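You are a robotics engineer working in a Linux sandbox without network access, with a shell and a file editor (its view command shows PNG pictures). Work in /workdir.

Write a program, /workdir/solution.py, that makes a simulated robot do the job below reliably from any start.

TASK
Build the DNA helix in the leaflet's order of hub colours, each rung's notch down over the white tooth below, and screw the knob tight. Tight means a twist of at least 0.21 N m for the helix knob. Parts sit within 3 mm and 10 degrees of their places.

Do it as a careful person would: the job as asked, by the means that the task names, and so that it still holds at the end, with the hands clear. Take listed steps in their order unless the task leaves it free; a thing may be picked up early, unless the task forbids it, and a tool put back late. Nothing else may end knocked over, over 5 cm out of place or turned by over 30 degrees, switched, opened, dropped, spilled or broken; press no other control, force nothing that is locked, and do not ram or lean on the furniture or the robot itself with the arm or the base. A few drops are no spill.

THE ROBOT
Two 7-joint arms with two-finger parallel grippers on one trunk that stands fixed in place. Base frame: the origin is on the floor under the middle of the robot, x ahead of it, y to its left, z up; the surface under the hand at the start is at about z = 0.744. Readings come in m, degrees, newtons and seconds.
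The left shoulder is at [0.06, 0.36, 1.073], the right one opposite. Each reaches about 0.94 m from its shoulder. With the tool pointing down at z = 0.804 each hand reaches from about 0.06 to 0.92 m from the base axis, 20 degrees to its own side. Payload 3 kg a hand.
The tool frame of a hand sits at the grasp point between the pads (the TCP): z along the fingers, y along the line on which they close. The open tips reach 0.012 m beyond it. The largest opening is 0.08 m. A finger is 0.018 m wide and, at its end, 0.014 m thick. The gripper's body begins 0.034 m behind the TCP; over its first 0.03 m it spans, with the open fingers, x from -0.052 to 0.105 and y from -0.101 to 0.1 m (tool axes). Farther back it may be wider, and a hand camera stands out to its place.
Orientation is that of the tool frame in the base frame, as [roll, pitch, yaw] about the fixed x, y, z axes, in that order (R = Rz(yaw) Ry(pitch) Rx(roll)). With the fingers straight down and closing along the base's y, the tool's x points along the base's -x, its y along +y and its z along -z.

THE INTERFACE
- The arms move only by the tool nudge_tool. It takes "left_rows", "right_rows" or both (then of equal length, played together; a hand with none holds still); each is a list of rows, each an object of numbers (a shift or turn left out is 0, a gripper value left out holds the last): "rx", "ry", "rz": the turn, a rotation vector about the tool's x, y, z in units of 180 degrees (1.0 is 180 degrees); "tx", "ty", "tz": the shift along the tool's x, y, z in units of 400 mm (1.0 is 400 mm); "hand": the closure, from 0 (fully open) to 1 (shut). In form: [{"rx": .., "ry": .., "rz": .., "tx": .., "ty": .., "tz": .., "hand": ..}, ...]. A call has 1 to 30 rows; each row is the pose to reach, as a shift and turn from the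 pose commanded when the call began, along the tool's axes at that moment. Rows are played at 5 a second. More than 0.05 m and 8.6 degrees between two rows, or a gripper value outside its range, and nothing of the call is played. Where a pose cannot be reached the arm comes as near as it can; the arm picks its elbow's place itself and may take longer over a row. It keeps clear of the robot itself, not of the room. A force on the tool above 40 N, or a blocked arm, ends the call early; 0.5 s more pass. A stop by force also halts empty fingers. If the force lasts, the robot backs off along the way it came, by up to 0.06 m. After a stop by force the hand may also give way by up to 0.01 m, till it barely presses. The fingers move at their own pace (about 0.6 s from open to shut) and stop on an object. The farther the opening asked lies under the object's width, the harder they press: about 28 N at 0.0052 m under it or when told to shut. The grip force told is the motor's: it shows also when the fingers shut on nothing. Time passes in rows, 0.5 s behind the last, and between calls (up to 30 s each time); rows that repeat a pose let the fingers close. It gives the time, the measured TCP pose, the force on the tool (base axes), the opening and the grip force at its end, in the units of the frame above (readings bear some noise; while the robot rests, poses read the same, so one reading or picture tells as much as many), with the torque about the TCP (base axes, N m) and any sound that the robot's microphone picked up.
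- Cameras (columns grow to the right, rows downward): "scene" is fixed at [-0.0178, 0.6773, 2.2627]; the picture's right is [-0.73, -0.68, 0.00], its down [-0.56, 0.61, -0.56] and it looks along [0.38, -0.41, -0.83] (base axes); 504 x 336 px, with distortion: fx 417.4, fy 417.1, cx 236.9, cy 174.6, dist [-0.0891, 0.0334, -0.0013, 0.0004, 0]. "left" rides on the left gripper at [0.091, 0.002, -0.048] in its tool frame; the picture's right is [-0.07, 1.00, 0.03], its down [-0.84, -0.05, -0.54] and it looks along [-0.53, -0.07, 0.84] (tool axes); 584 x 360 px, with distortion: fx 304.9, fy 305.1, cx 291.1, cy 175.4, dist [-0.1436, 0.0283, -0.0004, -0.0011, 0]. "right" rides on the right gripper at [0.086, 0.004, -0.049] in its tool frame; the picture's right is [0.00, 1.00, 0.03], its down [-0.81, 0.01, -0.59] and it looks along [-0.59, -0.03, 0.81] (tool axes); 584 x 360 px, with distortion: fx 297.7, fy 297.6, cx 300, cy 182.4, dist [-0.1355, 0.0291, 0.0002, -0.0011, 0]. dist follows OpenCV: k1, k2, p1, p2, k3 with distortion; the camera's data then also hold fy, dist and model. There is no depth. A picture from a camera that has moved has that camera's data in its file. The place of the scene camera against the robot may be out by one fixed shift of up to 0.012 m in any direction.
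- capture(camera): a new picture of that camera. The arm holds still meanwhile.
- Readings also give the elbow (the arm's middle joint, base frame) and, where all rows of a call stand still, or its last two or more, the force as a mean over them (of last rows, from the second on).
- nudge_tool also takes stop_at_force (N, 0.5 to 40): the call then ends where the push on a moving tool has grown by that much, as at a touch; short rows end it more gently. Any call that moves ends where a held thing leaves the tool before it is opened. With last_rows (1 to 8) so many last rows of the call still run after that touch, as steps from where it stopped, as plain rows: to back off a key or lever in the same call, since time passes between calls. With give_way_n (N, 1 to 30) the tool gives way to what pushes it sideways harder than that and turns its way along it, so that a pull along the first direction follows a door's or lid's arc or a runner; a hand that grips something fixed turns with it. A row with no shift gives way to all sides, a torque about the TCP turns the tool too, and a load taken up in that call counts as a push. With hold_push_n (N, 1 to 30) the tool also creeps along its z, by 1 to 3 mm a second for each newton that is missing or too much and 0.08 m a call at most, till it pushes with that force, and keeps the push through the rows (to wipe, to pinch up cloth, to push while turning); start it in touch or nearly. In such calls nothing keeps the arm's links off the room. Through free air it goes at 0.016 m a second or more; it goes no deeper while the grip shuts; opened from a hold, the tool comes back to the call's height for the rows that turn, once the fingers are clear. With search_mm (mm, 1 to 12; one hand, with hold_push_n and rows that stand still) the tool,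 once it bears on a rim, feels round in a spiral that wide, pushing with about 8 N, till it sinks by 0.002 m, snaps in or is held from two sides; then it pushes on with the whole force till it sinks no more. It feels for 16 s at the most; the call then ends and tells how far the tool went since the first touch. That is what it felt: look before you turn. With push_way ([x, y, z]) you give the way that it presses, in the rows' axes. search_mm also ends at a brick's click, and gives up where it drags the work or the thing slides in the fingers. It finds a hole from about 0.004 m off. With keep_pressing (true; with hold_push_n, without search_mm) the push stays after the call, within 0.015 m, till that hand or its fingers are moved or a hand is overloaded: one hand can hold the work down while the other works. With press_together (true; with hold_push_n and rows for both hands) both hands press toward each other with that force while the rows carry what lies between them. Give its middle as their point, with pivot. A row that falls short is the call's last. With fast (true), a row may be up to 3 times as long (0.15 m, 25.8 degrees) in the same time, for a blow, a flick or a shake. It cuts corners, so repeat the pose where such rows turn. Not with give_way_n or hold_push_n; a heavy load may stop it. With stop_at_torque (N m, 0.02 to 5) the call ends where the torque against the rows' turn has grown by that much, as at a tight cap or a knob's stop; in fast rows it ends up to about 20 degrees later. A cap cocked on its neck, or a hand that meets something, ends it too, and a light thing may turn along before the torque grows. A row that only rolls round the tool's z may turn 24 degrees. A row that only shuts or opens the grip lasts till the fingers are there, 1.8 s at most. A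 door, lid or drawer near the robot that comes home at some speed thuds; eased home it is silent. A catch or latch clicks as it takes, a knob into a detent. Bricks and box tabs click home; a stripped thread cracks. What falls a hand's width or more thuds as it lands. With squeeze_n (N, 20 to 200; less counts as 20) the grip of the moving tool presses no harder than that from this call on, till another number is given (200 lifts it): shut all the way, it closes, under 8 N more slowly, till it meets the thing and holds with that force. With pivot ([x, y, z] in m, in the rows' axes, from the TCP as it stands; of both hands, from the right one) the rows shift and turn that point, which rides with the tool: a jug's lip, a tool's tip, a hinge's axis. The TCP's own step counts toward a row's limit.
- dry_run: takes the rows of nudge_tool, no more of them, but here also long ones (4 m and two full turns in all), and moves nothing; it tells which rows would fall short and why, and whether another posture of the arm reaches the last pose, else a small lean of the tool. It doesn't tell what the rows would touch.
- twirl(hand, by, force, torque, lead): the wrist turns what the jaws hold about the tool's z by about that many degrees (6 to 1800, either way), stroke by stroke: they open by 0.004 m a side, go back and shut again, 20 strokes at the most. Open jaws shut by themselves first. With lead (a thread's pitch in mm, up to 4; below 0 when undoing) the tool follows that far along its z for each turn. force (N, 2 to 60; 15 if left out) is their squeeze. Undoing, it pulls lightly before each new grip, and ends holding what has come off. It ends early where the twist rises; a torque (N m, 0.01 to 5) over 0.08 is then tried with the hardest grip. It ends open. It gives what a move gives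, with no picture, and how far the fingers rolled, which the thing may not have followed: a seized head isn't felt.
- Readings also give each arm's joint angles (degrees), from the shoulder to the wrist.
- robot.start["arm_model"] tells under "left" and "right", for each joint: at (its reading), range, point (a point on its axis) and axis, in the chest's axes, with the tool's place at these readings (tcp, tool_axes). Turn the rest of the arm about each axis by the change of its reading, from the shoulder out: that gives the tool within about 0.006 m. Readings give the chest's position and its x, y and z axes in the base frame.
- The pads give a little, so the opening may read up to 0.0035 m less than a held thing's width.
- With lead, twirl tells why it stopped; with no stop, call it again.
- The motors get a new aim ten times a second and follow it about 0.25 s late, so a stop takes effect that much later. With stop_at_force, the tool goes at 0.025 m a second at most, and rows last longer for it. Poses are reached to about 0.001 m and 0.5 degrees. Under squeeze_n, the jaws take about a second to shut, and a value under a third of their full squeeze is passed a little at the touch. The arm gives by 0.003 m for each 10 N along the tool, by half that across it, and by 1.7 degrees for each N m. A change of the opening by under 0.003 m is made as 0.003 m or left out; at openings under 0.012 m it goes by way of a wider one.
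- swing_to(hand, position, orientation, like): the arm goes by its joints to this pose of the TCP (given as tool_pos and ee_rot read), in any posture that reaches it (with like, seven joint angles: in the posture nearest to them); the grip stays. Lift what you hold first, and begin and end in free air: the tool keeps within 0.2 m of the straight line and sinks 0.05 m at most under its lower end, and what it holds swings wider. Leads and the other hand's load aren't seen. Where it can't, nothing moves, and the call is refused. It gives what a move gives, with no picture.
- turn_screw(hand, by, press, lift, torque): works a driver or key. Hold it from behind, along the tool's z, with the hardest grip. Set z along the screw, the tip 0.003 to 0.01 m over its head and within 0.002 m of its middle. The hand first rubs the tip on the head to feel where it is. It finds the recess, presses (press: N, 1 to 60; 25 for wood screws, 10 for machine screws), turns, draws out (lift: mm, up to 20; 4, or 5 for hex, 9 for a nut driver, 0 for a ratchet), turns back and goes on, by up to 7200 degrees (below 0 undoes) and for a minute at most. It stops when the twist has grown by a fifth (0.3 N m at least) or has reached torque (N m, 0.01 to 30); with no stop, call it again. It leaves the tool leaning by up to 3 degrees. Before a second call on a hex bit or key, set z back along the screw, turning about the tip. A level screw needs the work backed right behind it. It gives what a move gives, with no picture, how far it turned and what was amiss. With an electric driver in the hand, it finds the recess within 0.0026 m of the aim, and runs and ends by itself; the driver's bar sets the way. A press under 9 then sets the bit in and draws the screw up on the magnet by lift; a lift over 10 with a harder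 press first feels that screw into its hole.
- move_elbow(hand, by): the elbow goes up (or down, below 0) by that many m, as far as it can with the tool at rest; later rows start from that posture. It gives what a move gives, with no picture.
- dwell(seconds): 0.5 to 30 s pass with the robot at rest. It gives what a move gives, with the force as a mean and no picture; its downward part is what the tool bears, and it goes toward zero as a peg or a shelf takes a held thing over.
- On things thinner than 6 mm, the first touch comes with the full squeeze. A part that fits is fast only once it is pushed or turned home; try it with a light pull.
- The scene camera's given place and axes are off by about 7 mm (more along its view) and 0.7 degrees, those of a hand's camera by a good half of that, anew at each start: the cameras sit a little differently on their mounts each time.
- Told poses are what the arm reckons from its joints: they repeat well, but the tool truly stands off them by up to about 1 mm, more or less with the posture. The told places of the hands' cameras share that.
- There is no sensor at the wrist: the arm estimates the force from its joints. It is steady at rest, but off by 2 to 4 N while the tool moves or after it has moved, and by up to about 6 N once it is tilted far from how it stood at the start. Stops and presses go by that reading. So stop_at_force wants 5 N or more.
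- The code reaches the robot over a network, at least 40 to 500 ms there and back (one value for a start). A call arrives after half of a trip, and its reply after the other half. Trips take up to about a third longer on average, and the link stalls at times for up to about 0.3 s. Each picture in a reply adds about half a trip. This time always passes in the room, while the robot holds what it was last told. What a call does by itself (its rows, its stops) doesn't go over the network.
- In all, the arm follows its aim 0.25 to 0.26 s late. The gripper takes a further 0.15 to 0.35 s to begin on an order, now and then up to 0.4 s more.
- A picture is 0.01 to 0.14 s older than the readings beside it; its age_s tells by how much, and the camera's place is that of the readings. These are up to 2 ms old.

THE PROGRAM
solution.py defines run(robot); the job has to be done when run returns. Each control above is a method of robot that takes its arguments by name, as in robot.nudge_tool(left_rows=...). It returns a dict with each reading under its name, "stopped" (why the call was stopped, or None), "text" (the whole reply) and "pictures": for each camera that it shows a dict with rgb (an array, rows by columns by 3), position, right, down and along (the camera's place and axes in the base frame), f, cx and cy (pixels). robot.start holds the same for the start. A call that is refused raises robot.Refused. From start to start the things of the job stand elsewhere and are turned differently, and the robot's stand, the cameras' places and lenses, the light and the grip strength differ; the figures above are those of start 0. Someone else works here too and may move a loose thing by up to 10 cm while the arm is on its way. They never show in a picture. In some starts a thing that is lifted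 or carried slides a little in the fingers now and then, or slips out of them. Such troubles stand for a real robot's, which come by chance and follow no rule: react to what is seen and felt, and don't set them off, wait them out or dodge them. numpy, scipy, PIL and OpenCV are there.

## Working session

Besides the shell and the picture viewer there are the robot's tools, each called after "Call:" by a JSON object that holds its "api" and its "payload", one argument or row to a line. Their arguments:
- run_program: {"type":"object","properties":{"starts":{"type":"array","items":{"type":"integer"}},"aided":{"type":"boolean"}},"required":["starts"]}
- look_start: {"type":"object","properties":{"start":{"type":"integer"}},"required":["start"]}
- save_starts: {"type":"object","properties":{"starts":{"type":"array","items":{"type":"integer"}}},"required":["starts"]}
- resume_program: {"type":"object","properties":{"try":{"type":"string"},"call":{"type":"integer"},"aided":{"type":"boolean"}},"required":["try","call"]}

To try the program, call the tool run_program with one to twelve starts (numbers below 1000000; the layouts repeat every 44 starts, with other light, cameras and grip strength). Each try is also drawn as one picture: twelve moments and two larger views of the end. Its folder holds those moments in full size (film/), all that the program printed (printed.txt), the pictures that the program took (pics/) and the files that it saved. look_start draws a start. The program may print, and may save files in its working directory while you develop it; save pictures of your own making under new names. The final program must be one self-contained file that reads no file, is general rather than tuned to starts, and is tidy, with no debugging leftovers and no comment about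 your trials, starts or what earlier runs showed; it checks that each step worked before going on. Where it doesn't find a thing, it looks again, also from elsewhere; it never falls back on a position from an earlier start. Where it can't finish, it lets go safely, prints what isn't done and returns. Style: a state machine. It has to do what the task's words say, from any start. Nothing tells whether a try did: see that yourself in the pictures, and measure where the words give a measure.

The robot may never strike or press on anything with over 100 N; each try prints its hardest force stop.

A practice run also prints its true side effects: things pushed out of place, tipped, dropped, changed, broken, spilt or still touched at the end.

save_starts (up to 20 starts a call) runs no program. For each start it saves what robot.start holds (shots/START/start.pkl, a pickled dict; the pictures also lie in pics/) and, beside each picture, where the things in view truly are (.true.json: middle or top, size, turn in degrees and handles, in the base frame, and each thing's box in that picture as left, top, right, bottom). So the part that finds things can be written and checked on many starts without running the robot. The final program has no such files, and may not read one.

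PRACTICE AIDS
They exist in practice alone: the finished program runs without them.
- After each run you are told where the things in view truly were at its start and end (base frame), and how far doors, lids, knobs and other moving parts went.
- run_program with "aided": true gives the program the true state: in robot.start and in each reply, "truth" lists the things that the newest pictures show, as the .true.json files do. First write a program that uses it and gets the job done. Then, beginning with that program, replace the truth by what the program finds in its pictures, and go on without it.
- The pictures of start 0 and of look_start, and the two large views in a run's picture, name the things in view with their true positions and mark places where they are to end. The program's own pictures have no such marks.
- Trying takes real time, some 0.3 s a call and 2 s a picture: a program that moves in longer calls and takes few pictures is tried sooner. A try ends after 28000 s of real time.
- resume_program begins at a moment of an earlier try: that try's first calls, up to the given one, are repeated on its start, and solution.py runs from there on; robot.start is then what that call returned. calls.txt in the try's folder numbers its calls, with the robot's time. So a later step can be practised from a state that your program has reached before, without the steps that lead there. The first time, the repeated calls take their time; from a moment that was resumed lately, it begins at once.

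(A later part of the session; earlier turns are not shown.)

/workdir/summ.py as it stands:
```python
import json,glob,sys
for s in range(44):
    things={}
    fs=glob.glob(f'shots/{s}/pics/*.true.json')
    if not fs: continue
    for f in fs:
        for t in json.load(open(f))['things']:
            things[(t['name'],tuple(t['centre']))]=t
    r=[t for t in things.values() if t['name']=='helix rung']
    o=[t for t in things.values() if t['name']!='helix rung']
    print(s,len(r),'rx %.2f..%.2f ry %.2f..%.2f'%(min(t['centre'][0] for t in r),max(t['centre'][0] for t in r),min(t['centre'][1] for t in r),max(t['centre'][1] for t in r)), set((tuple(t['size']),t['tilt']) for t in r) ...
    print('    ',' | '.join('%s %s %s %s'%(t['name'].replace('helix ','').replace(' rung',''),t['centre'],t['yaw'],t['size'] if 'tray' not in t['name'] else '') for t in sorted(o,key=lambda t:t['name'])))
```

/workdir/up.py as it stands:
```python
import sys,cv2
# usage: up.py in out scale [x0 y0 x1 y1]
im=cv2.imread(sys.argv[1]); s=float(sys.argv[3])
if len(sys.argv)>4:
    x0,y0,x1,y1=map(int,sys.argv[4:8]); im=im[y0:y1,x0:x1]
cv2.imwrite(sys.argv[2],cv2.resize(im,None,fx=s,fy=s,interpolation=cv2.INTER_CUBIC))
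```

View /workdir/tmp/a.png

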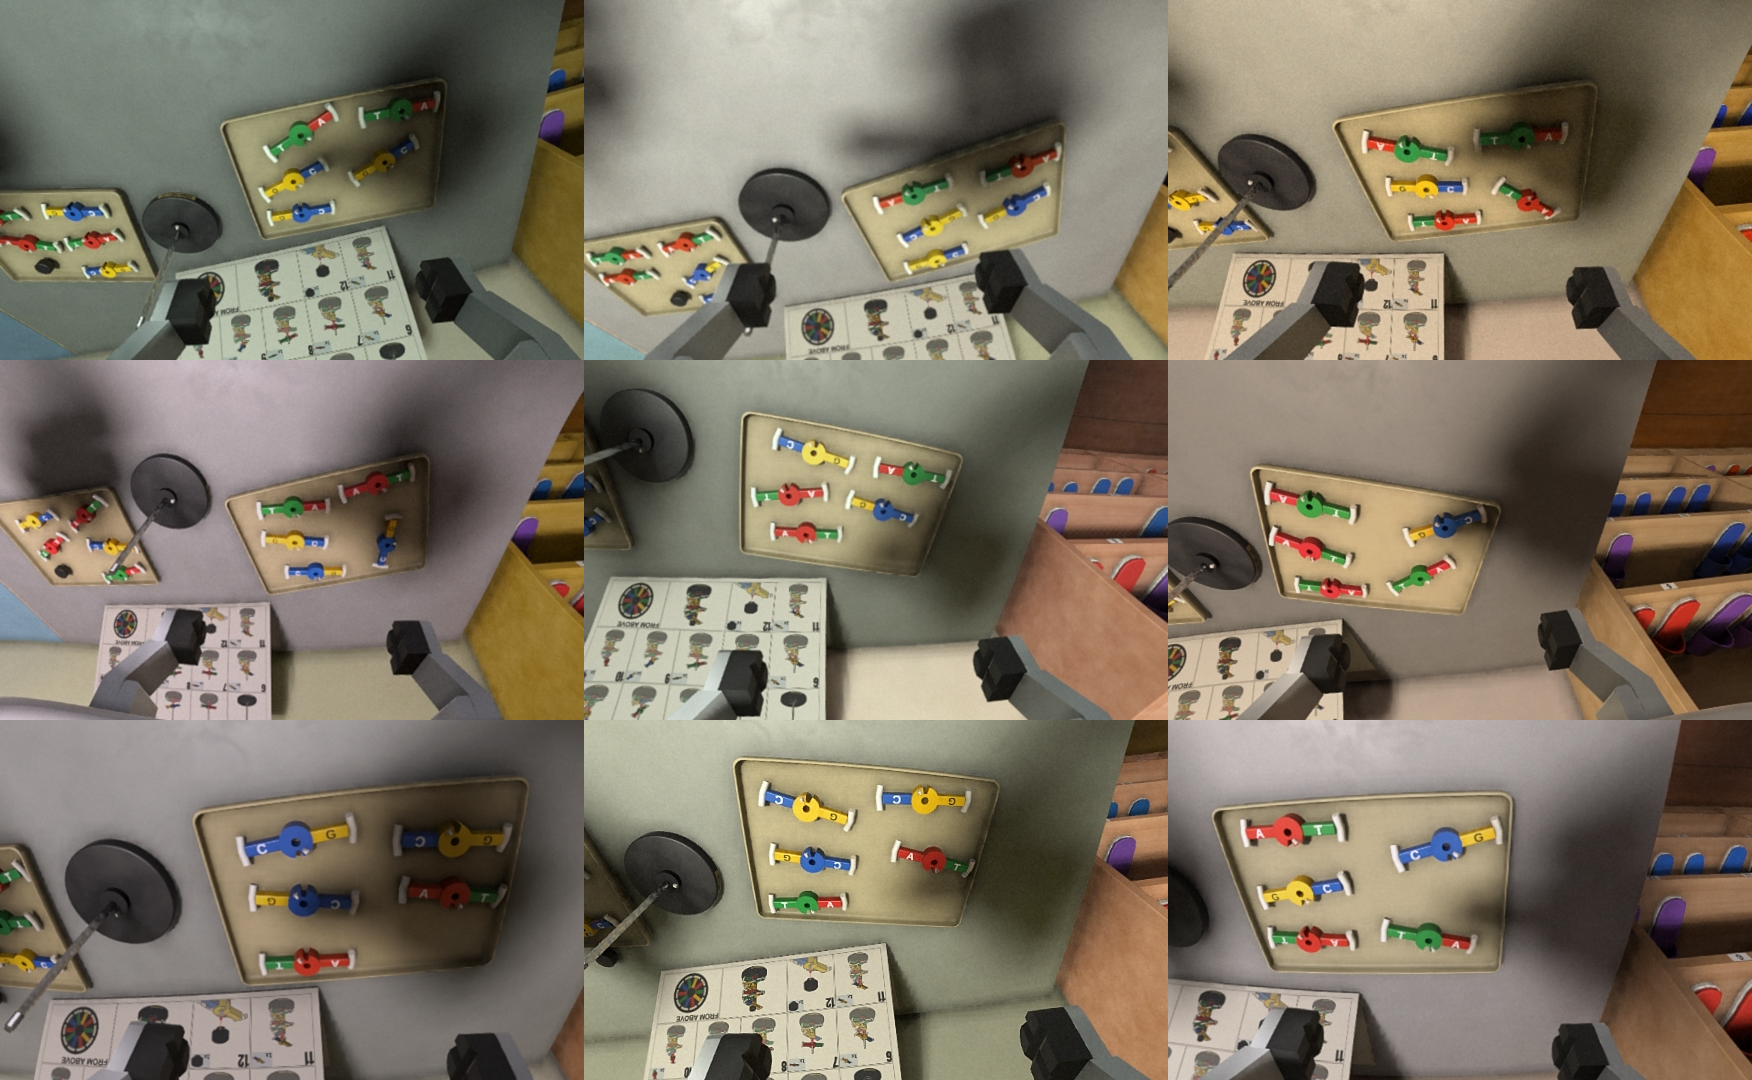

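View /workdir/tmp/b.png

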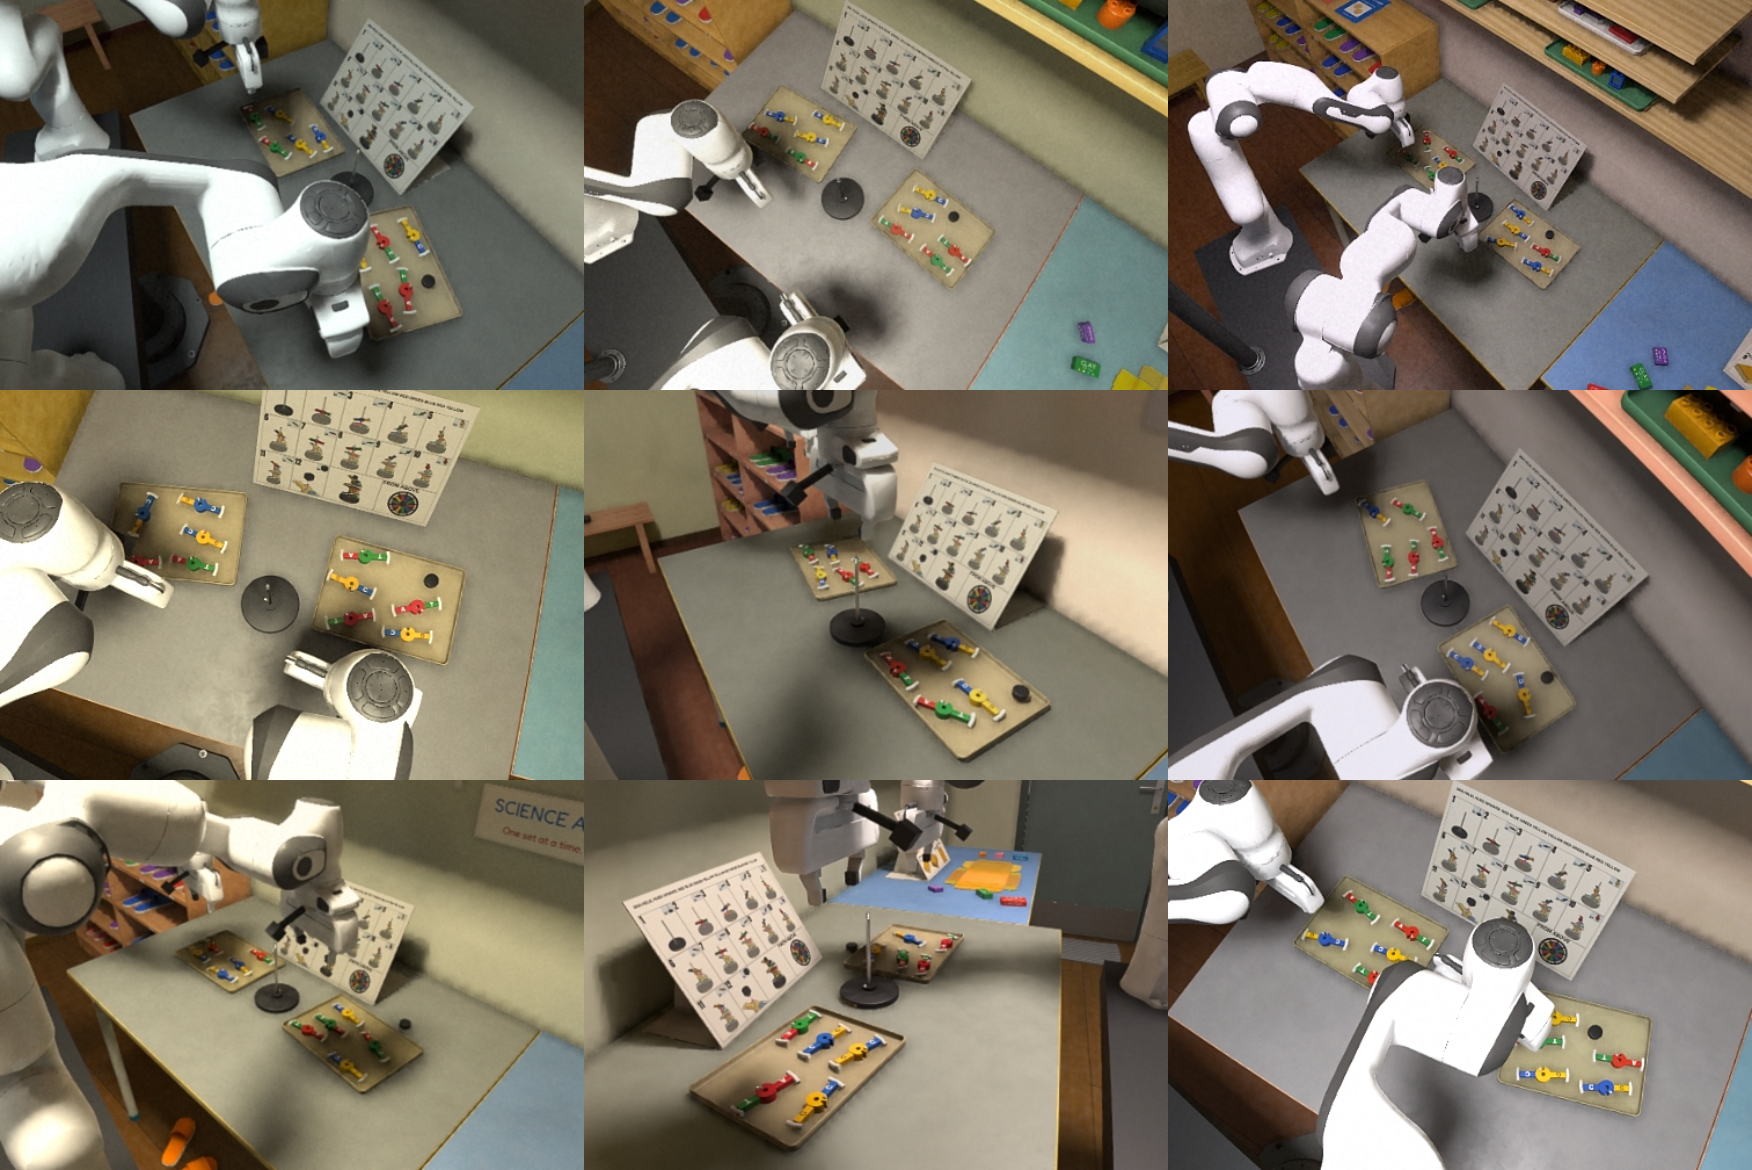

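Call:
{"api": "save_starts", "payload": {
  "starts": [20,21,22,23,24,25,26,27,28,29,30,31,32,33,34,35,36,37,38,39]
}}

```text
shots/20: start.pkl, pics/000_scene.true.json, pics/000_right.true.json, pics/000_left.true.json
shots/21: start.pkl, pics/000_scene.true.json, pics/000_right.true.json, pics/000_left.true.json
shots/22: start.pkl, pics/000_scene.true.json, pics/000_right.true.json, pics/000_left.true.json
shots/23: start.pkl, pics/000_scene.true.json, pics/000_right.true.json, pics/000_left.true.json
shots/24: start.pkl, pics/000_scene.true.json, pics/000_right.true.json, pics/000_left.true.json
shots/25: start.pkl, pics/000_scene.true.json, pics/000_right.true.json, pics/000_left.true.json
shots/26: start.pkl, pics/000_scene.true.json, pics/000_right.true.json, pics/000_left.true.json
shots/27: start.pkl, pics/000_scene.true.json, pics/000_right.true.json, pics/000_left.true.json
shots/28: start.pkl, pics/000_scene.true.json, pics/000_right.true.json, pics/000_left.true.json
shots/29: start.pkl, pics/000_scene.true.json, pics/000_right.true.json, pics/000_left.true.json
shots/30: start.pkl, pics/000_scene.true.json, pics/000_right.true.json, pics/000_left.true.json
shots/31: start.pkl, pics/000_scene.true.json, pics/000_right.true.json, pics/000_left.true.json
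shots/32: start.pkl, pics/000_scene.true.json, pics/000_right.true.json, pics/000_left.true.json
shots/33: start.pkl, pics/000_scene.true.json, pics/000_right.true.json, pics/000_left.true.json
shots/34: start.pkl, pics/000_scene.true.json, pics/000_right.true.json, pics/000_left.true.json
shots/35: start.pkl, pics/000_scene.true.json, pics/000_right.true.json, pics/000_left.true.json
shots/36: start.pkl, pics/000_scene.true.json, pics/000_right.true.json, pics/000_left.true.json
shots/37: start.pkl, pics/000_scene.true.json, pics/000_right.true.json, pics/000_left.true.json
shots/38: start.pkl, pics/000_scene.true.json, pics/000_right.true.json, pics/000_left.true.json
shots/39: start.pkl, pics/000_scene.true.json, pics/000_right.true.json, pics/000_left.true.json
```

Call:
{"api": "save_starts", "payload": {
  "starts": [40,41,42,43,44,45,88,89,132,1000,1001]
}}

```text
shots/40: start.pkl, pics/000_scene.true.json, pics/000_right.true.json, pics/000_left.true.json
shots/41: start.pkl, pics/000_scene.true.json, pics/000_right.true.json, pics/000_left.true.json
shots/42: start.pkl, pics/000_scene.true.json, pics/000_right.true.json, pics/000_left.true.json
shots/43: start.pkl, pics/000_scene.true.json, pics/000_right.true.json, pics/000_left.true.json
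shots/44: start.pkl, pics/000_scene.true.json, pics/000_right.true.json, pics/000_left.true.json
shots/45: start.pkl, pics/000_scene.true.json, pics/000_right.true.json, pics/000_left.true.json
shots/88: start.pkl, pics/000_scene.true.json, pics/000_right.true.json, pics/000_left.true.json
shots/89: start.pkl, pics/000_scene.true.json, pics/000_right.true.json, pics/000_left.true.json
shots/132: start.pkl, pics/000_scene.true.json, pics/000_right.true.json, pics/000_left.true.json
shots/1000: start.pkl, pics/000_scene.true.json, pics/000_right.true.json, pics/000_left.true.json
shots/1001: start.pkl, pics/000_scene.true.json, pics/000_right.true.json, pics/000_left.true.json
```

```bash
cd /workdir; cat > base.py <<'E'
import numpy as np, cv2, pickle, json
from scipy.spatial.transform import Rotation as Rot

def rpy(v): return Rot.from_euler('xyz', v, degrees=True).as_matrix()
def rz(d): return Rot.from_euler('z', d, degrees=True).as_matrix()
def ry(d): return Rot.from_euler('y', d, degrees=True).as_matrix()
DOWN=np.diag([-1.,1,-1])
def unit(v): v=np.asarray(v,float); return v/np.linalg.norm(v)
class Cam:
    def __init__(s,p):
        s.rgb=p.get('rgb'); s.p=np.array(p['position'],float)
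        R=np.array([p['right'],p['down'],p['along']],float).T
        u,_,vt=np.linalg.svd(R); s.R=u@vt
        s.K=np.array([[p['f'],0,p['cx']],[0,p.get('fy',p['f']),p['cy']],[0,0,1.]]); s.d=np.array(p.get('dist',np.zeros(5)),float)
    def project(s,X):
        c=(np.asarray(X,float)-s.p)@s.R
        x=c[...,0]/c[...,2]; y=c[...,1]/c[...,2]; r2=x*x+y*y
        k1,k2,p1,p2,k3=s.d
        g=1+r2*(k1+r2*(k2+r2*k3))
        u=x*g+2*p1*x*y+p2*(r2+2*x*x); v=y*g+p1*(r2+2*y*y)+2*p2*x*y
        return np.stack([u*s.K[0,0]+s.K[0,2],v*s.K[1,1]+s.K[1,2]],-1)
    def rays(s,uv):
        uv=np.asarray(uv,float); n=cv2.undistortPointsIter(uv.reshape(-1,1,2),s.K,s.d,None,None,(3,30,1e-9)).reshape(-1,2)
        d=np.c_[n,np.ones(len(n))]@s.R.T
        return (d/np.linalg.norm(d,axis=1,keepdims=True)).reshape(uv.shape[:-1]+(3,))
    def onz(s,uv,z):
        d=s.rays(uv); return s.p+d*((z-s.p[2])/d[...,2])[...,None]
class Bot:
    def __init__(s,robot):
        s.r=robot; s.last=robot.start; s.n=0; s.log=[]
        s.mount={}
        for h in ('left','right'):
            if h in s.last.get('pictures',{}):
                c=Cam(s.last['pictures'][h]); p,R=s.pose(h); s.mount[h]=(R.T@(c.p-p),R.T@c.R)
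    def pose(s,h): return np.array(s.last[h+'_tool_pos']),rpy(s.last[h+'_ee_rot'])
    def rows(s,h,p,R,step=0.04,ang=8,hand=None):
        p0,R0=s.pose(h); d=R0.T@(np.asarray(p)-p0); w=Rot.from_matrix(R0.T@R).as_rotvec()
        n=int(max(1,np.ceil(np.linalg.norm(d)/step),np.ceil(np.degrees(np.linalg.norm(w))/ang)))
        out=[]
        for i in range(1,n+1):
            a=d*i/n/0.4; b=w*i/n/np.pi
            r=dict(tx=a[0],ty=a[1],tz=a[2],rx=b[0],ry=b[1],rz=b[2])
            if hand is not None: r['hand']=hand
            out.append({k:float(v) for k,v in r.items()})
        return out
    def move(s,h,p,R,step=0.04,ang=8,hand=None,**kw):
        while True:
            rows=s.rows(h,p,R,step,ang,hand)
            s.last=s.r.nudge_tool(**{h+'_rows':rows[:30]},**kw)
            if len(rows)<=30 or s.last['stopped']: break
        q,Q=s.pose(h)
        print('move',h,np.round(p,4),'err',np.round((q-p)*1000,1),round(np.degrees(Rot.from_matrix(Q.T@R).magnitude()),1),s.last['stopped'],'F',s.last[h+'_wrist_force'],'T',s.last[h+'_torque'],'op',s.last[h+'_opening'],s.last[h+'_grasp_force'])
        return s.last
    def snap(s,h,tag=''):
        s.last=s.r.capture(camera=h); pic=s.last['pictures'][h]
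        pickle.dump({'pic':dict(pic),'read':{k:v for k,v in s.last.items() if k!='pictures'}},open(f'snap_{s.n:03d}_{tag}.pkl','wb')); s.n+=1
        if h!='scene' and h not in s.mount:
            c=Cam(pic); p,R=s.pose(h); s.mount[h]=(R.T@(c.p-p),R.T@c.R)
        return Cam(pic)
    def look(s,h,target,dist,R,off=(0,0)):
        cp,cR=s.mount[h]; d=R@cR@unit([off[0],off[1],1])
        return s.move(h,np.asarray(target)-d*dist-R@cp,R)
E
cat > e1.py <<'E'
def run(robot):
    b=Bot(robot)
    print(robot.start['truth'])
    T=robot.start['truth']
    T=T['things'] if isinstance(T,dict) else T
    st=[t for t in T if t['name']=='helix stand'][0]; S=np.array(st['centre']); z0=st['foot_top_z'][0]
    kn=[t for t in T if t['name']=='helix knob'][0]
    # leaflet
    R=ry(-30)@DOWN
    b.look('left',[0.97,0.0,0.88],0.33,R,(0,-0.1)); print(b.last['text'], list(b.last['pictures'])); b.snap('left','leaf')
    print(b.last['text'])
    b.look('left',[0.98,0.1,0.96],0.2,R,(0,-0.1)); b.snap('left','leaf')
    b.look('left',[0.98,-0.1,0.96],0.2,R,(0,-0.1)); b.snap('left','leaf')
    b.look('left',[0.94,0.1,0.86],0.22,R,(0,-0.1)); b.snap('left','leaf')
    b.move('left',[0.7,0.2,1.05],DOWN)
    b.move('left',[S[0]-0.01,S[1],z0+0.22],DOWN); b.snap('left','rodtop')
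    b.move('left',[S[0]-0.08,S[1],z0+0.22],DOWN)
    b.move('left',[S[0]-0.08,S[1],z0+0.19],ry(-25)@DOWN); b.snap('left','rodtop')
    b.move('left',[S[0]-0.08,S[1],z0+0.19],DOWN)
    b.move('left',[S[0]-0.07,S[1],z0+0.06],DOWN); b.snap('left','collar')
    b.move('left',[S[0]-0.08,S[1],z0+0.25],DOWN)
    b.move('left',[0.716,0.156,z0+0.25],DOWN)
    b.move('left',[0.716,0.156,z0+0.06],DOWN); b.snap('left','rung')
    b.move('left',[0.65,0.173,z0+0.05],DOWN); b.snap('left','rung')
    b.move('left',[0.65,0.173,z0+0.08],ry(25)@DOWN); b.snap('left','rung')
    b.move('left',[0.60,0.173,z0+0.045],ry(-12)@DOWN); b.snap('left','rung')
    b.move('left',[0.55,0.1,z0+0.28],DOWN)
    K=np.array(kn['centre'])
    b.move('right',[K[0]-0.02,K[1],z0+0.25],DOWN)
    b.move('right',[K[0]-0.02,K[1],z0+0.055],DOWN); b.snap('right','knob')
    b.move('right',[0.6,-0.3,z0+0.25],DOWN)
    R=rz(90)@ry(-50)@DOWN
    b.look('right',[0.55,0.1,z0+0.36],0.35,R); b.snap('right','hand')
E
cat base.py e1.py > solution.py; python3 summ.py | tail -48 | cut -c1-330 | sed 's/\[0.032, 0.032, 0.021\]//; s/\[0.13, 0.13, 0.191\]//; s/\[0.42, 0.193, 0.265\]//; s/{((0.116, 0.036, 0.019), 0)}//'
```

```text
20 10 rx 0.64..0.81 ry -0.37..0.30 
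     knob [0.824, -0.377, 0.761] 10.0  | stand [0.666, -0.039, 0.842] 172.0  | left tray [0.728, 0.225, 0.754] -98.0  | right tray [0.742, -0.297, 0.754] -85.0 
21 10 rx 0.61..0.78 ry -0.39..0.32 
     knob [0.826, -0.294, 0.751] 175.0  | stand [0.626, -0.004, 0.836] -30.0  | left tray [0.701, 0.23, 0.748] -91.0  | right tray [0.688, -0.293, 0.748] -80.0 
22 10 rx 0.63..0.82 ry -0.47..0.22 
     knob [0.862, -0.514, 0.751] -60.0  | stand [0.719, -0.105, 0.836] -88.0  | left tray [0.743, 0.136, 0.749] -90.0  | right tray [0.732, -0.376, 0.749] -103.0 
23 10 rx 0.59..0.79 ry -0.24..0.42 
     knob [0.773, -0.354, 0.753] 109.0  | stand [0.734, 0.061, 0.838] -75.0  | left tray [0.74, 0.335, 0.75] -106.0  | right tray [0.656, -0.192, 0.75] -100.0 
24 10 rx 0.57..0.90 ry -0.58..0.09 
     knob [0.796, -0.584, 0.75] 114.0  | stand [0.689, -0.273, 0.835] -48.0  | right tray [0.664, -0.521, 0.748] -100.0 
25 10 rx 0.64..0.84 ry -0.33..0.32 
     knob [0.911, -0.275, 0.763] 30.0  | stand [0.683, -0.043, 0.844] 119.0  | left tray [0.717, 0.24, 0.757] -85.0  | right tray [0.808, -0.245, 0.757] -67.0 
26 10 rx 0.61..0.80 ry -0.46..0.28 
     knob [0.83, -0.31, 0.754] -1.0  | stand [0.644, -0.059, 0.839] 93.0  | right tray [0.692, -0.354, 0.751] -78.0 
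27 10 rx 0.51..0.83 ry -0.61..0.09 
     knob [0.818, -0.638, 0.759] -3.0  | stand [0.735, -0.248, 0.844] 9.0  | left tray [0.749, -0.003, 0.756] -85.0  | right tray [0.697, -0.526, 0.756] -95.0 
28 10 rx 0.57..0.86 ry -0.32..0.36 
     knob [0.853, -0.34, 0.75] 6.0  | leaflet [1.008, 0.065, 0.869] -81.0  | stand [0.712, 0.026, 0.831] 97.0  | left tray [0.704, 0.276, 0.744] -81.0  | right tray [0.79, -0.237, 0.744] -88.0 
29 10 rx 0.62..0.81 ry -0.49..0.20 
     knob [0.846, -0.486, 0.745] 19.0  | stand [0.697, -0.158, 0.826] 89.0  | left tray [0.697, 0.108, 0.739] -105.0  | right tray [0.757, -0.394, 0.739] -77.0 
30 10 rx 0.57..0.82 ry -0.39..0.28 
     knob [0.711, -0.436, 0.757] 129.0  | stand [0.666, -0.037, 0.838] -5.0  | left tray [0.78, 0.194, 0.75] -115.0  | right tray [0.656, -0.305, 0.75] -106.0 
31 10 rx 0.59..0.83 ry -0.34..0.34 
     knob [0.834, -0.373, 0.752] -60.0  | leaflet [0.951, 0.126, 0.87] -83.0  | stand [0.721, -0.006, 0.833] -66.0  | left tray [0.664, 0.255, 0.745] -81.0  | right tray [0.766, -0.26, 0.745] -98.0 
32 10 rx 0.68..0.84 ry -0.41..0.28 
     knob [0.872, -0.282, 0.751] -34.0  | stand [0.703, -0.07, 0.832] -148.0  | left tray [0.77, 0.209, 0.745] -84.0  | right tray [0.792, -0.294, 0.745] -67.0 
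33 10 rx 0.60..0.79 ry -0.37..0.34 
     knob [0.87, -0.218, 0.752] -42.0  | stand [0.639, 0.001, 0.837] 3.0  | left tray [0.673, 0.239, 0.75] -94.0  | right tray [0.736, -0.275, 0.75] -69.0 
34 10 rx 0.56..0.74 ry -0.40..0.26 
     knob [0.73, -0.457, 0.748] -176.0  | leaflet [0.901, -0.104, 0.866] -98.0  | stand [0.59, -0.068, 0.829] -165.0  | left tray [0.678, 0.166, 0.742] -115.0  | right tray [0.639, -0.334, 0.742] -91.0 
35 10 rx 0.63..0.86 ry -0.41..0.30 
     knob [0.905, -0.359, 0.756] -16.0  | stand [0.7, -0.044, 0.837] -155.0  | left tray [0.711, 0.21, 0.75] -87.0 
36 10 rx 0.58..0.80 ry -0.34..0.34 
     knob [0.745, -0.362, 0.762] 150.0  | stand [0.646, -0.02, 0.843] 97.0  | left tray [0.766, 0.235, 0.756] -93.0  | right tray [0.668, -0.276, 0.756] -86.0 
37 10 rx 0.53..0.71 ry -0.36..0.32 
     knob [0.693, -0.354, 0.755] 97.0  | leaflet [0.893, -0.058, 0.873] -97.0  | stand [0.563, 0.004, 0.836] 88.0  | left tray [0.653, 0.227, 0.749] -102.0  | right tray [0.617, -0.298, 0.749] -90.0 
38 10 rx 0.65..0.82 ry -0.35..0.33 
     knob [0.847, -0.281, 0.759] -93.0  | stand [0.726, 0.007, 0.84] -48.0  | left tray [0.733, 0.254, 0.753] -77.0  | right tray [0.782, -0.263, 0.753] -85.0 
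39 10 rx 0.56..0.75 ry -0.37..0.31 
     knob [0.739, -0.4, 0.752] -71.0  | stand [0.617, -0.039, 0.833] -92.0  | left tray [0.66, 0.227, 0.745] -105.0  | right tray [0.679, -0.287, 0.745] -99.0 
40 10 rx 0.51..0.72 ry -0.48..0.19 
     knob [0.661, -0.487, 0.744] 22.0  | leaflet [0.875, -0.168, 0.863] -99.0  | stand [0.565, -0.114, 0.825] 3.0  | left tray [0.668, 0.113, 0.738] -104.0  | right tray [0.601, -0.391, 0.738] -101.0 
41 10 rx 0.60..0.77 ry -0.39..0.30 
     knob [0.809, -0.421, 0.764] -19.0  | stand [0.685, -0.051, 0.845] -94.0  | left tray [0.672, 0.215, 0.758] -76.0  | right tray [0.716, -0.294, 0.758] -84.0 
42 10 rx 0.63..0.83 ry -0.40..0.33 
     knob [0.911, -0.262, 0.75] -8.0  | stand [0.741, -0.053, 0.835] -71.0  | left tray [0.79, 0.217, 0.748] -102.0  | right tray [0.768, -0.296, 0.748] -81.0 
43 10 rx 0.66..0.83 ry -0.50..0.17 
     knob [0.842, -0.509, 0.762] 173.0  | stand [0.745, -0.167, 0.843] -106.0  | left tray [0.735, 0.089, 0.755] -73.0  | right tray [0.748, -0.429, 0.755] -85.0 
```

Call:
{"api": "run_program", "payload": {
  "starts": [0],
  "aided": true
}}

```text
start 0: the program crashed; ended at 2 s after 2 calls; force stops 0; side effects: none; picture: runs/005_start0/film.png
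truly, at the start (base frame, m): helix stand middle [0.72, -0.011, 0.839], turned 179.0 degrees; helix rung middle [0.759, 0.31, 0.757], turned -127.0 degrees; helix rung middle [0.78, 0.148, 0.757], turned 84.0 degrees; helix rung middle [0.723, -0.219, 0.757], turned 80.0 degrees; helix rung middle [0.668, -0.359, 0.757], turned -102.0 degrees; helix rung middle [0.764, -0.374, 0.757], turned 166.0 degrees; helix rung middle [0.646, -0.232, 0.757], turned -88.0 degrees; helix rung middle [0.716, 0.156, 0.757], turned 96.0 degrees; helix rung middle [0.797, -0.214, 0.757], turned -73.0 degrees; helix rung middle [0.679, 0.334, 0.757], turned 64.0 degrees; helix rung middle [0.65, 0.173, 0.757], turned -78.0 degrees; helix knob middle [0.855, -0.217, 0.754], turned 174.0 degrees; left rung tray middle [0.735, 0.228, 0.752], turned -105.0 degrees; right rung tray middle [0.73, -0.286, 0.752], turned -83.0 degrees
truly, at the end (base frame, m): helix stand middle [0.72, -0.011, 0.839], turned 179.0 degrees; helix rung middle [0.759, 0.31, 0.757], turned -127.0 degrees; helix rung middle [0.78, 0.148, 0.757], turned 84.0 degrees; helix rung middle [0.723, -0.219, 0.757], turned 80.0 degrees; helix rung middle [0.668, -0.359, 0.757], turned -102.0 degrees; helix rung middle [0.764, -0.374, 0.757], turned 166.0 degrees; helix rung middle [0.646, -0.232, 0.757], turned -88.0 degrees; helix rung middle [0.716, 0.156, 0.757], turned 96.0 degrees; helix rung middle [0.797, -0.214, 0.757], turned -73.0 degrees; helix rung middle [0.679, 0.334, 0.757], turned 64.0 degrees; helix rung middle [0.65, 0.173, 0.757], turned -78.0 degrees; helix knob middle [0.855, -0.217, 0.754], turned 174.0 degrees; helix leaflet middle [0.996, -0.044, 0.876], turned -92.0 degrees; right rung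 tray middle [0.73, -0.286, 0.752], turned -83.0 degrees; left rung tray middle [0.735, 0.228, 0.752], turned -105.0 degrees
ilt': 0, 'foot_top_z': [0.748, 0.767]}, {'name': 'helix rung', 'centre': [0.65, 0.173, 0.757], 'size': [0.116, 0.036, 0.019], 'yaw': -78.0, 'tilt': 0, 'foot_top_z': [0.748, 0.767]}, {'name': 'helix knob', 'centre': [0.855, -0.217, 0.754], 'size': [0.032, 0.032, 0.021], 'yaw': 174.0, 'tilt': 0, 'foot_top_z': [0.744, 0.765]}, {'name': 'left rung tray', 'centre': [0.735, 0.228, 0.752], 'size': [0.31, 0.225, 0.016], 'yaw': -105.0, 'tilt': 0, 'foot_top_z': [0.744, 0.76]}, {'name': 'right rung tray', 'centre': [0.73, -0.286, 0.752], 'size': [0.31, 0.225, 0.016], 'yaw': -83.0, 'tilt': 0, 'foot_top_z': [0.744, 0.76]}]
move left [0.7968 0.0182 1.0645] err [-0.6 -0.1 -0.9] 0.3 None F [-0.1, -1.8, 0.3] T [0.01, 0.05, -0.02] op 0.08 0.0
clock: 2.3
left_tool_pos: [0.7962, 0.0181, 1.0636]
left_ee_rot: [-180.0, 29.9, 179.7]
left_wrist_force: [-0.1, -1.8, 0.3]
left_torque: [0.01, 0.05, -0.02]
left_opening: 0.08
left_grasp_force: 0.0
left_joint angles: [24.7, 36.5, 2.7, 75.8, -21.5, 42.4, 38.8]
left_elbow: [0.2899, 0.25, 1.278]
right_tool_pos: [0.5736, -0.2499, 1.0952]
right_ee_rot: [180.0, 0.0, 180.0]
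right_wrist_force: [-1.2, -0.5, -0.7]
right_torque: [0.06, -0.1, 0.04]
right_opening: 0.08
right_grasp_force: 0.1
right_joint angles: [6.7, -4.9, 5.3, 120.6, 0.5, 64.2, 11.8]
right_elbow: [0.114, -0.3461, 1.395]
left joints allow a turn about the tool's z of: [260.0, -110.0]
chest position: [0.0002, -0.0004, 1.073]
chest axes: [[1.0, -0.0002, -0.0001], [0.0002, 1.0, 0.0001], [0.0001, -0.0001, 1.0]] []
taken
Traceback (most recent call last):
  File "solution.py", line 74, in run
    b.look('left',[0.98,0.1,0.96],0.2,R,(0,-0.1)); b.snap('left','leaf')
    ~~~~~~^^^^^^^^^^^^^^^^^^^^^^^^^^^^^^^^^^^^^^^
  File "solution.py", line 62, in look
    return s.move(h,np.asarray(target)-d*dist-R@cp,R)
           ~~~~~~^^^^^^^^^^^^^^^^^^^^^^^^^^^^^^^^^^^^
  File "solution.py", line 48, in move
    rows=s.rows(h,p,R,step,ang,hand)
  File "solution.py", line 37, in rows
    p0,R0=s.pose(h); d=R0.T@(np.asarray(p)-p0); w=Rot.from_matrix(R0.T@R).as_rotvec()
          ~~~~~~^^^
  File "solution.py", line 35, in pose
    def pose(s,h): return np.array(s.last[h+'_tool_pos']),rpy(s.last[h+'_ee_rot'])
                                   ~~~~~~^^^^^^^^^^^^^^^
KeyError: 'left_tool_pos'
```

```bash
cd /workdir; sed -i "s/s.last=s.r.capture(camera=h); pic=s.last\['pictures'\]\[h\]/rep=s.r.capture(camera=h); pic=rep['pictures'][h]; s.rep=rep/" base.py; sed -i "s/print(robot.start\['truth'\])//; s/print(b.last\['text'\], list(b.last\['pictures'\])); //; s/    print(b.last\['text'\])/    print(list(b.rep), b.rep['truth'][:2])/" e1.py; cat base.py e1.py > solution.py
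```

```text
(no output)
```

Call:
{"api": "run_program", "payload": {
  "starts": [0],
  "aided": true
}}

```text
start 0: the program ran to its end; ended at 41 s after 34 calls; force stops 0; side effects: none; picture: runs/006_start0/film.png
truly, at the start (base frame, m): helix stand middle [0.72, -0.011, 0.839], turned 179.0 degrees; helix rung middle [0.759, 0.31, 0.757], turned -127.0 degrees; helix rung middle [0.78, 0.148, 0.757], turned 84.0 degrees; helix rung middle [0.723, -0.219, 0.757], turned 80.0 degrees; helix rung middle [0.668, -0.359, 0.757], turned -102.0 degrees; helix rung middle [0.764, -0.374, 0.757], turned 166.0 degrees; helix rung middle [0.646, -0.232, 0.757], turned -88.0 degrees; helix rung middle [0.716, 0.156, 0.757], turned 96.0 degrees; helix rung middle [0.797, -0.214, 0.757], turned -73.0 degrees; helix rung middle [0.679, 0.334, 0.757], turned 64.0 degrees; helix rung middle [0.65, 0.173, 0.757], turned -78.0 degrees; helix knob middle [0.855, -0.217, 0.754], turned 174.0 degrees; left rung tray middle [0.735, 0.228, 0.752], turned -105.0 degrees; right rung tray middle [0.73, -0.286, 0.752], turned -83.0 degrees
truly, at the end (base frame, m): helix stand middle [0.72, -0.011, 0.839], turned 179.0 degrees; helix rung middle [0.759, 0.31, 0.757], turned -127.0 degrees; helix rung middle [0.78, 0.148, 0.757], turned 84.0 degrees; helix rung middle [0.723, -0.219, 0.757], turned 80.0 degrees; helix rung middle [0.668, -0.359, 0.757], turned -102.0 degrees; helix rung middle [0.764, -0.374, 0.757], turned 166.0 degrees; helix rung middle [0.716, 0.156, 0.757], turned 96.0 degrees; helix rung middle [0.797, -0.214, 0.757], turned -73.0 degrees; helix rung middle [0.679, 0.334, 0.757], turned 64.0 degrees; helix rung middle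 [0.65, 0.173, 0.757], turned -78.0 degrees; left rung tray middle [0.735, 0.228, 0.752], turned -105.0 degrees
_top_z': [0.744, 0.935]}, {'name': 'helix rung', 'centre': [0.759, 0.31, 0.757], 'size': [0.116, 0.036, 0.019], 'yaw': -127.0, 'tilt': 0, 'foot_top_z': [0.748, 0.767]}]
move left [0.915  0.1104 1.0729] err [-12.1  -8.4  -2. ] 0.4 None F [-0.2, -1.5, -1.0] T [0.04, -0.13, 0.13] op 0.08 0.1
move left [ 0.915  -0.0896  1.0729] err [-13.3 187.7  -1.4] 0.4 None F [-0.3, -2.2, -0.6] T [0.18, -0.06, 0.18] op 0.08 0.1
move left [0.8584 0.1116 0.9839] err [-0.4 -0.3  0.1] 0.2 None F [0.6, -0.2, -1.4] T [0.05, -0.15, 0.09] op 0.08 0.1
move left [0.7  0.2  1.05] err [ 0.6  0.1 -0.3] 0.4 None F [-1.6, -0.3, -1.2] T [0.08, -0.32, 0.02] op 0.08 0.2
move left [ 0.71  -0.011  0.964] err [-0.6 -0.8  1.7] 0.5 None F [0.0, -1.2, -0.7] T [0.06, 0.05, -0.07] op 0.08 0.1
move left [ 0.64  -0.011  0.964] err [ 0.7  0.2 -0.3] 0.3 None F [-0.2, -1.3, -1.6] T [0.12, -0.02, 0.02] op 0.08 0.0
move left [ 0.64  -0.011  0.934] err [-0.4  0.5 -0.3] 0.2 None F [1.3, -0.1, -1.0] T [0.0, 0.09, 0.0] op 0.08 0.1
move left [ 0.64  -0.011  0.934] err [ 0.4 -0.4 -0.7] 0.2 None F [1.2, -1.4, -2.1] T [0.13, 0.09, -0.17] op 0.08 0.0
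move left [ 0.65  -0.011  0.804] err [-0.6 -1.   1.2] 0.3 None F [-0.7, -1.3, -0.3] T [0.1, 0.01, 0.03] op 0.08 0.2
move left [ 0.64  -0.011  0.994] err [0.5 1.5 0.1] 0.2 None F [0.4, -0.3, -0.9] T [0.05, -0.02, -0.09] op 0.08 0.1
move left [0.716 0.156 0.994] err [ 0.1 -0.2 -1. ] 0.3 None F [0.8, -0.9, -1.0] T [-0.08, -0.04, -0.09] op 0.08 0.1
move left [0.716 0.156 0.804] err [0.1 0.3 0. ] 0.3 None F [0.2, 0.3, -1.5] T [-0.21, -0.04, 0.0] op 0.08 0.1
move left [0.65  0.173 0.794] err [ 0.2 -1.1 -0.6] 0.4 None F [-0.2, -0.5, 0.2] T [-0.02, -0.16, -0.02] op 0.08 0.1
move left [0.65  0.173 0.824] err [-0.7  1.2 -0.3] 0.1 None F [-0.4, -0.9, -0.1] T [0.19, -0.09, -0.23] op 0.08 0.0
move left [0.6   0.173 0.789] err [ 0.1 -0.1  0.4] 0.2 None F [1.2, -1.0, -1.6] T [0.0, 0.11, -0.17] op 0.08 0.1
move left [0.55  0.1   1.024] err [-0.5 -0.3  0.4] 0.2 None F [0.5, 0.0, -1.2] T [-0.15, 0.03, -0.12] op 0.08 0.1
move right [ 0.835 -0.217  0.994] err [-0.6  1.1  0.6] 0.0 None F [-0.6, -1.8, 0.4] T [0.17, -0.23, 0.18] op 0.08 0.0
move right [ 0.835 -0.217  0.799] err [ 0.  -1.2 -0.5] 0.0 None F [-2.1, -0.5, -0.8] T [0.05, -0.39, 0.2] op 0.08 0.0
move right [ 0.6   -0.3    0.994] err [0.3 0.1 0. ] 0.2 None F [-1.3, -0.2, -0.8] T [0.08, -0.25, 0.21] op 0.08 0.0
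move right [ 0.5445 -0.1564  1.1637] err [ 0.2 -0.1 -0.1] 0.3 None F [-2.8, -1.2, -1.4] T [0.26, -0.34, -0.25] op 0.08 0.0
```

```bash
cd /workdir; ls runs/006_start0 runs/006_start0/pics; cat runs/006_start0/calls.txt | head -8; cat > mont.py <<'E'
import sys,cv2,numpy as np
# mont.py out cols scale rot files...
out,cols,s,rot=sys.argv[1],int(sys.argv[2]),float(sys.argv[3]),int(sys.argv[4])
ims=[]
for f in sys.argv[5:]:
    im=cv2.imread(f)
    if rot: im=im[::-1,::-1]
    im=cv2.resize(im,None,fx=s,fy=s,interpolation=cv2.INTER_CUBIC if s>1 else cv2.INTER_AREA)
    cv2.putText(im,f.split('/')[-1][:-4],(4,14),0,0.5,(255,0,255),1)
    ims.append(im)
H=max(i.shape[0] for i in ims); W=max(i.shape[1] for i in ims)
ims=[cv2.copyMakeBorder(i,0,H-i.shape[0],0,W-i.shape[1],0) for i in ims]
while len(ims)%cols: ims.append(np.zeros_like(ims[0]))
cv2.imwrite(out,np.vstack([np.hstack(ims[i:i+cols]) for i in range(0,len(ims),cols)]))
E
f=(runs/006_start0/pics/*.png); python3 up.py ${f[3]} tmp/x.png 1; echo ${f[@]}
```

```text
runs/006_start0:
calls.txt
film
film.png
pics
printed.txt
snap_000_leaf.pkl
snap_001_leaf.pkl
snap_002_leaf.pkl
snap_003_leaf.pkl
snap_004_rodtop.pkl
snap_005_rodtop.pkl
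snap_006_collar.pkl
snap_007_rung.pkl
snap_008_rung.pkl
snap_009_rung.pkl
snap_010_rung.pkl
snap_011_knob.pkl
snap_012_hand.pkl
solution.py

runs/006_start0/pics:
000_left.json
000_left.png
000_right.json
000_right.png
000_scene.json
000_scene.png
002_left.json
002_left.png
004_left.json
004_left.png
006_left.json
006_left.png
009_left.json
009_left.png
013_left.json
013_left.png
016_left.json
016_left.png
020_left.json
020_left.png
025_left.json
025_left.png
027_left.json
027_left.png
029_left.json
029_left.png
032_left.json
032_left.png
037_right.json
037_right.png
041_right.json
041_right.png
1 2.3 s nudge_tool
2 2.4 s capture
3 4.1 s nudge_tool
4 4.1 s capture
5 5.0 s nudge_tool
6 5.1 s capture
7 6.8 s nudge_tool
8 6.9 s capture
runs/006_start0/pics/000_left.png runs/006_start0/pics/000_right.png runs/006_start0/pics/000_scene.png runs/006_start0/pics/002_left.png runs/006_start0/pics/004_left.png runs/006_start0/pics/006_left.png runs/006_start0/pics/009_left.png runs/006_start0/pics/013_left.png runs/006_start0/pics/016_left.png runs/006_start0/pics/020_left.png runs/006_start0/pics/025_left.png runs/006_start0/pics/027_left.png runs/006_start0/pics/029_left.png runs/006_start0/pics/032_left.png runs/006_start0/pics/037_right.png runs/006_start0/pics/041_right.png
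```

```bash
cd /workdir; P=runs/006_start0/pics; python3 mont.py tmp/a.png 2 1.6 1 $P/002_left.png $P/004_left.png $P/006_left.png $P/009_left.png;  python3 mont.py tmp/b.png 3 1.1 1 $P/013_left.png $P/016_left.png $P/020_left.png $P/025_left.png $P/027_left.png $P/029_left.png $P/032_left.png $P/037_right.png $P/041_right.png
```

```text
(no output)
```

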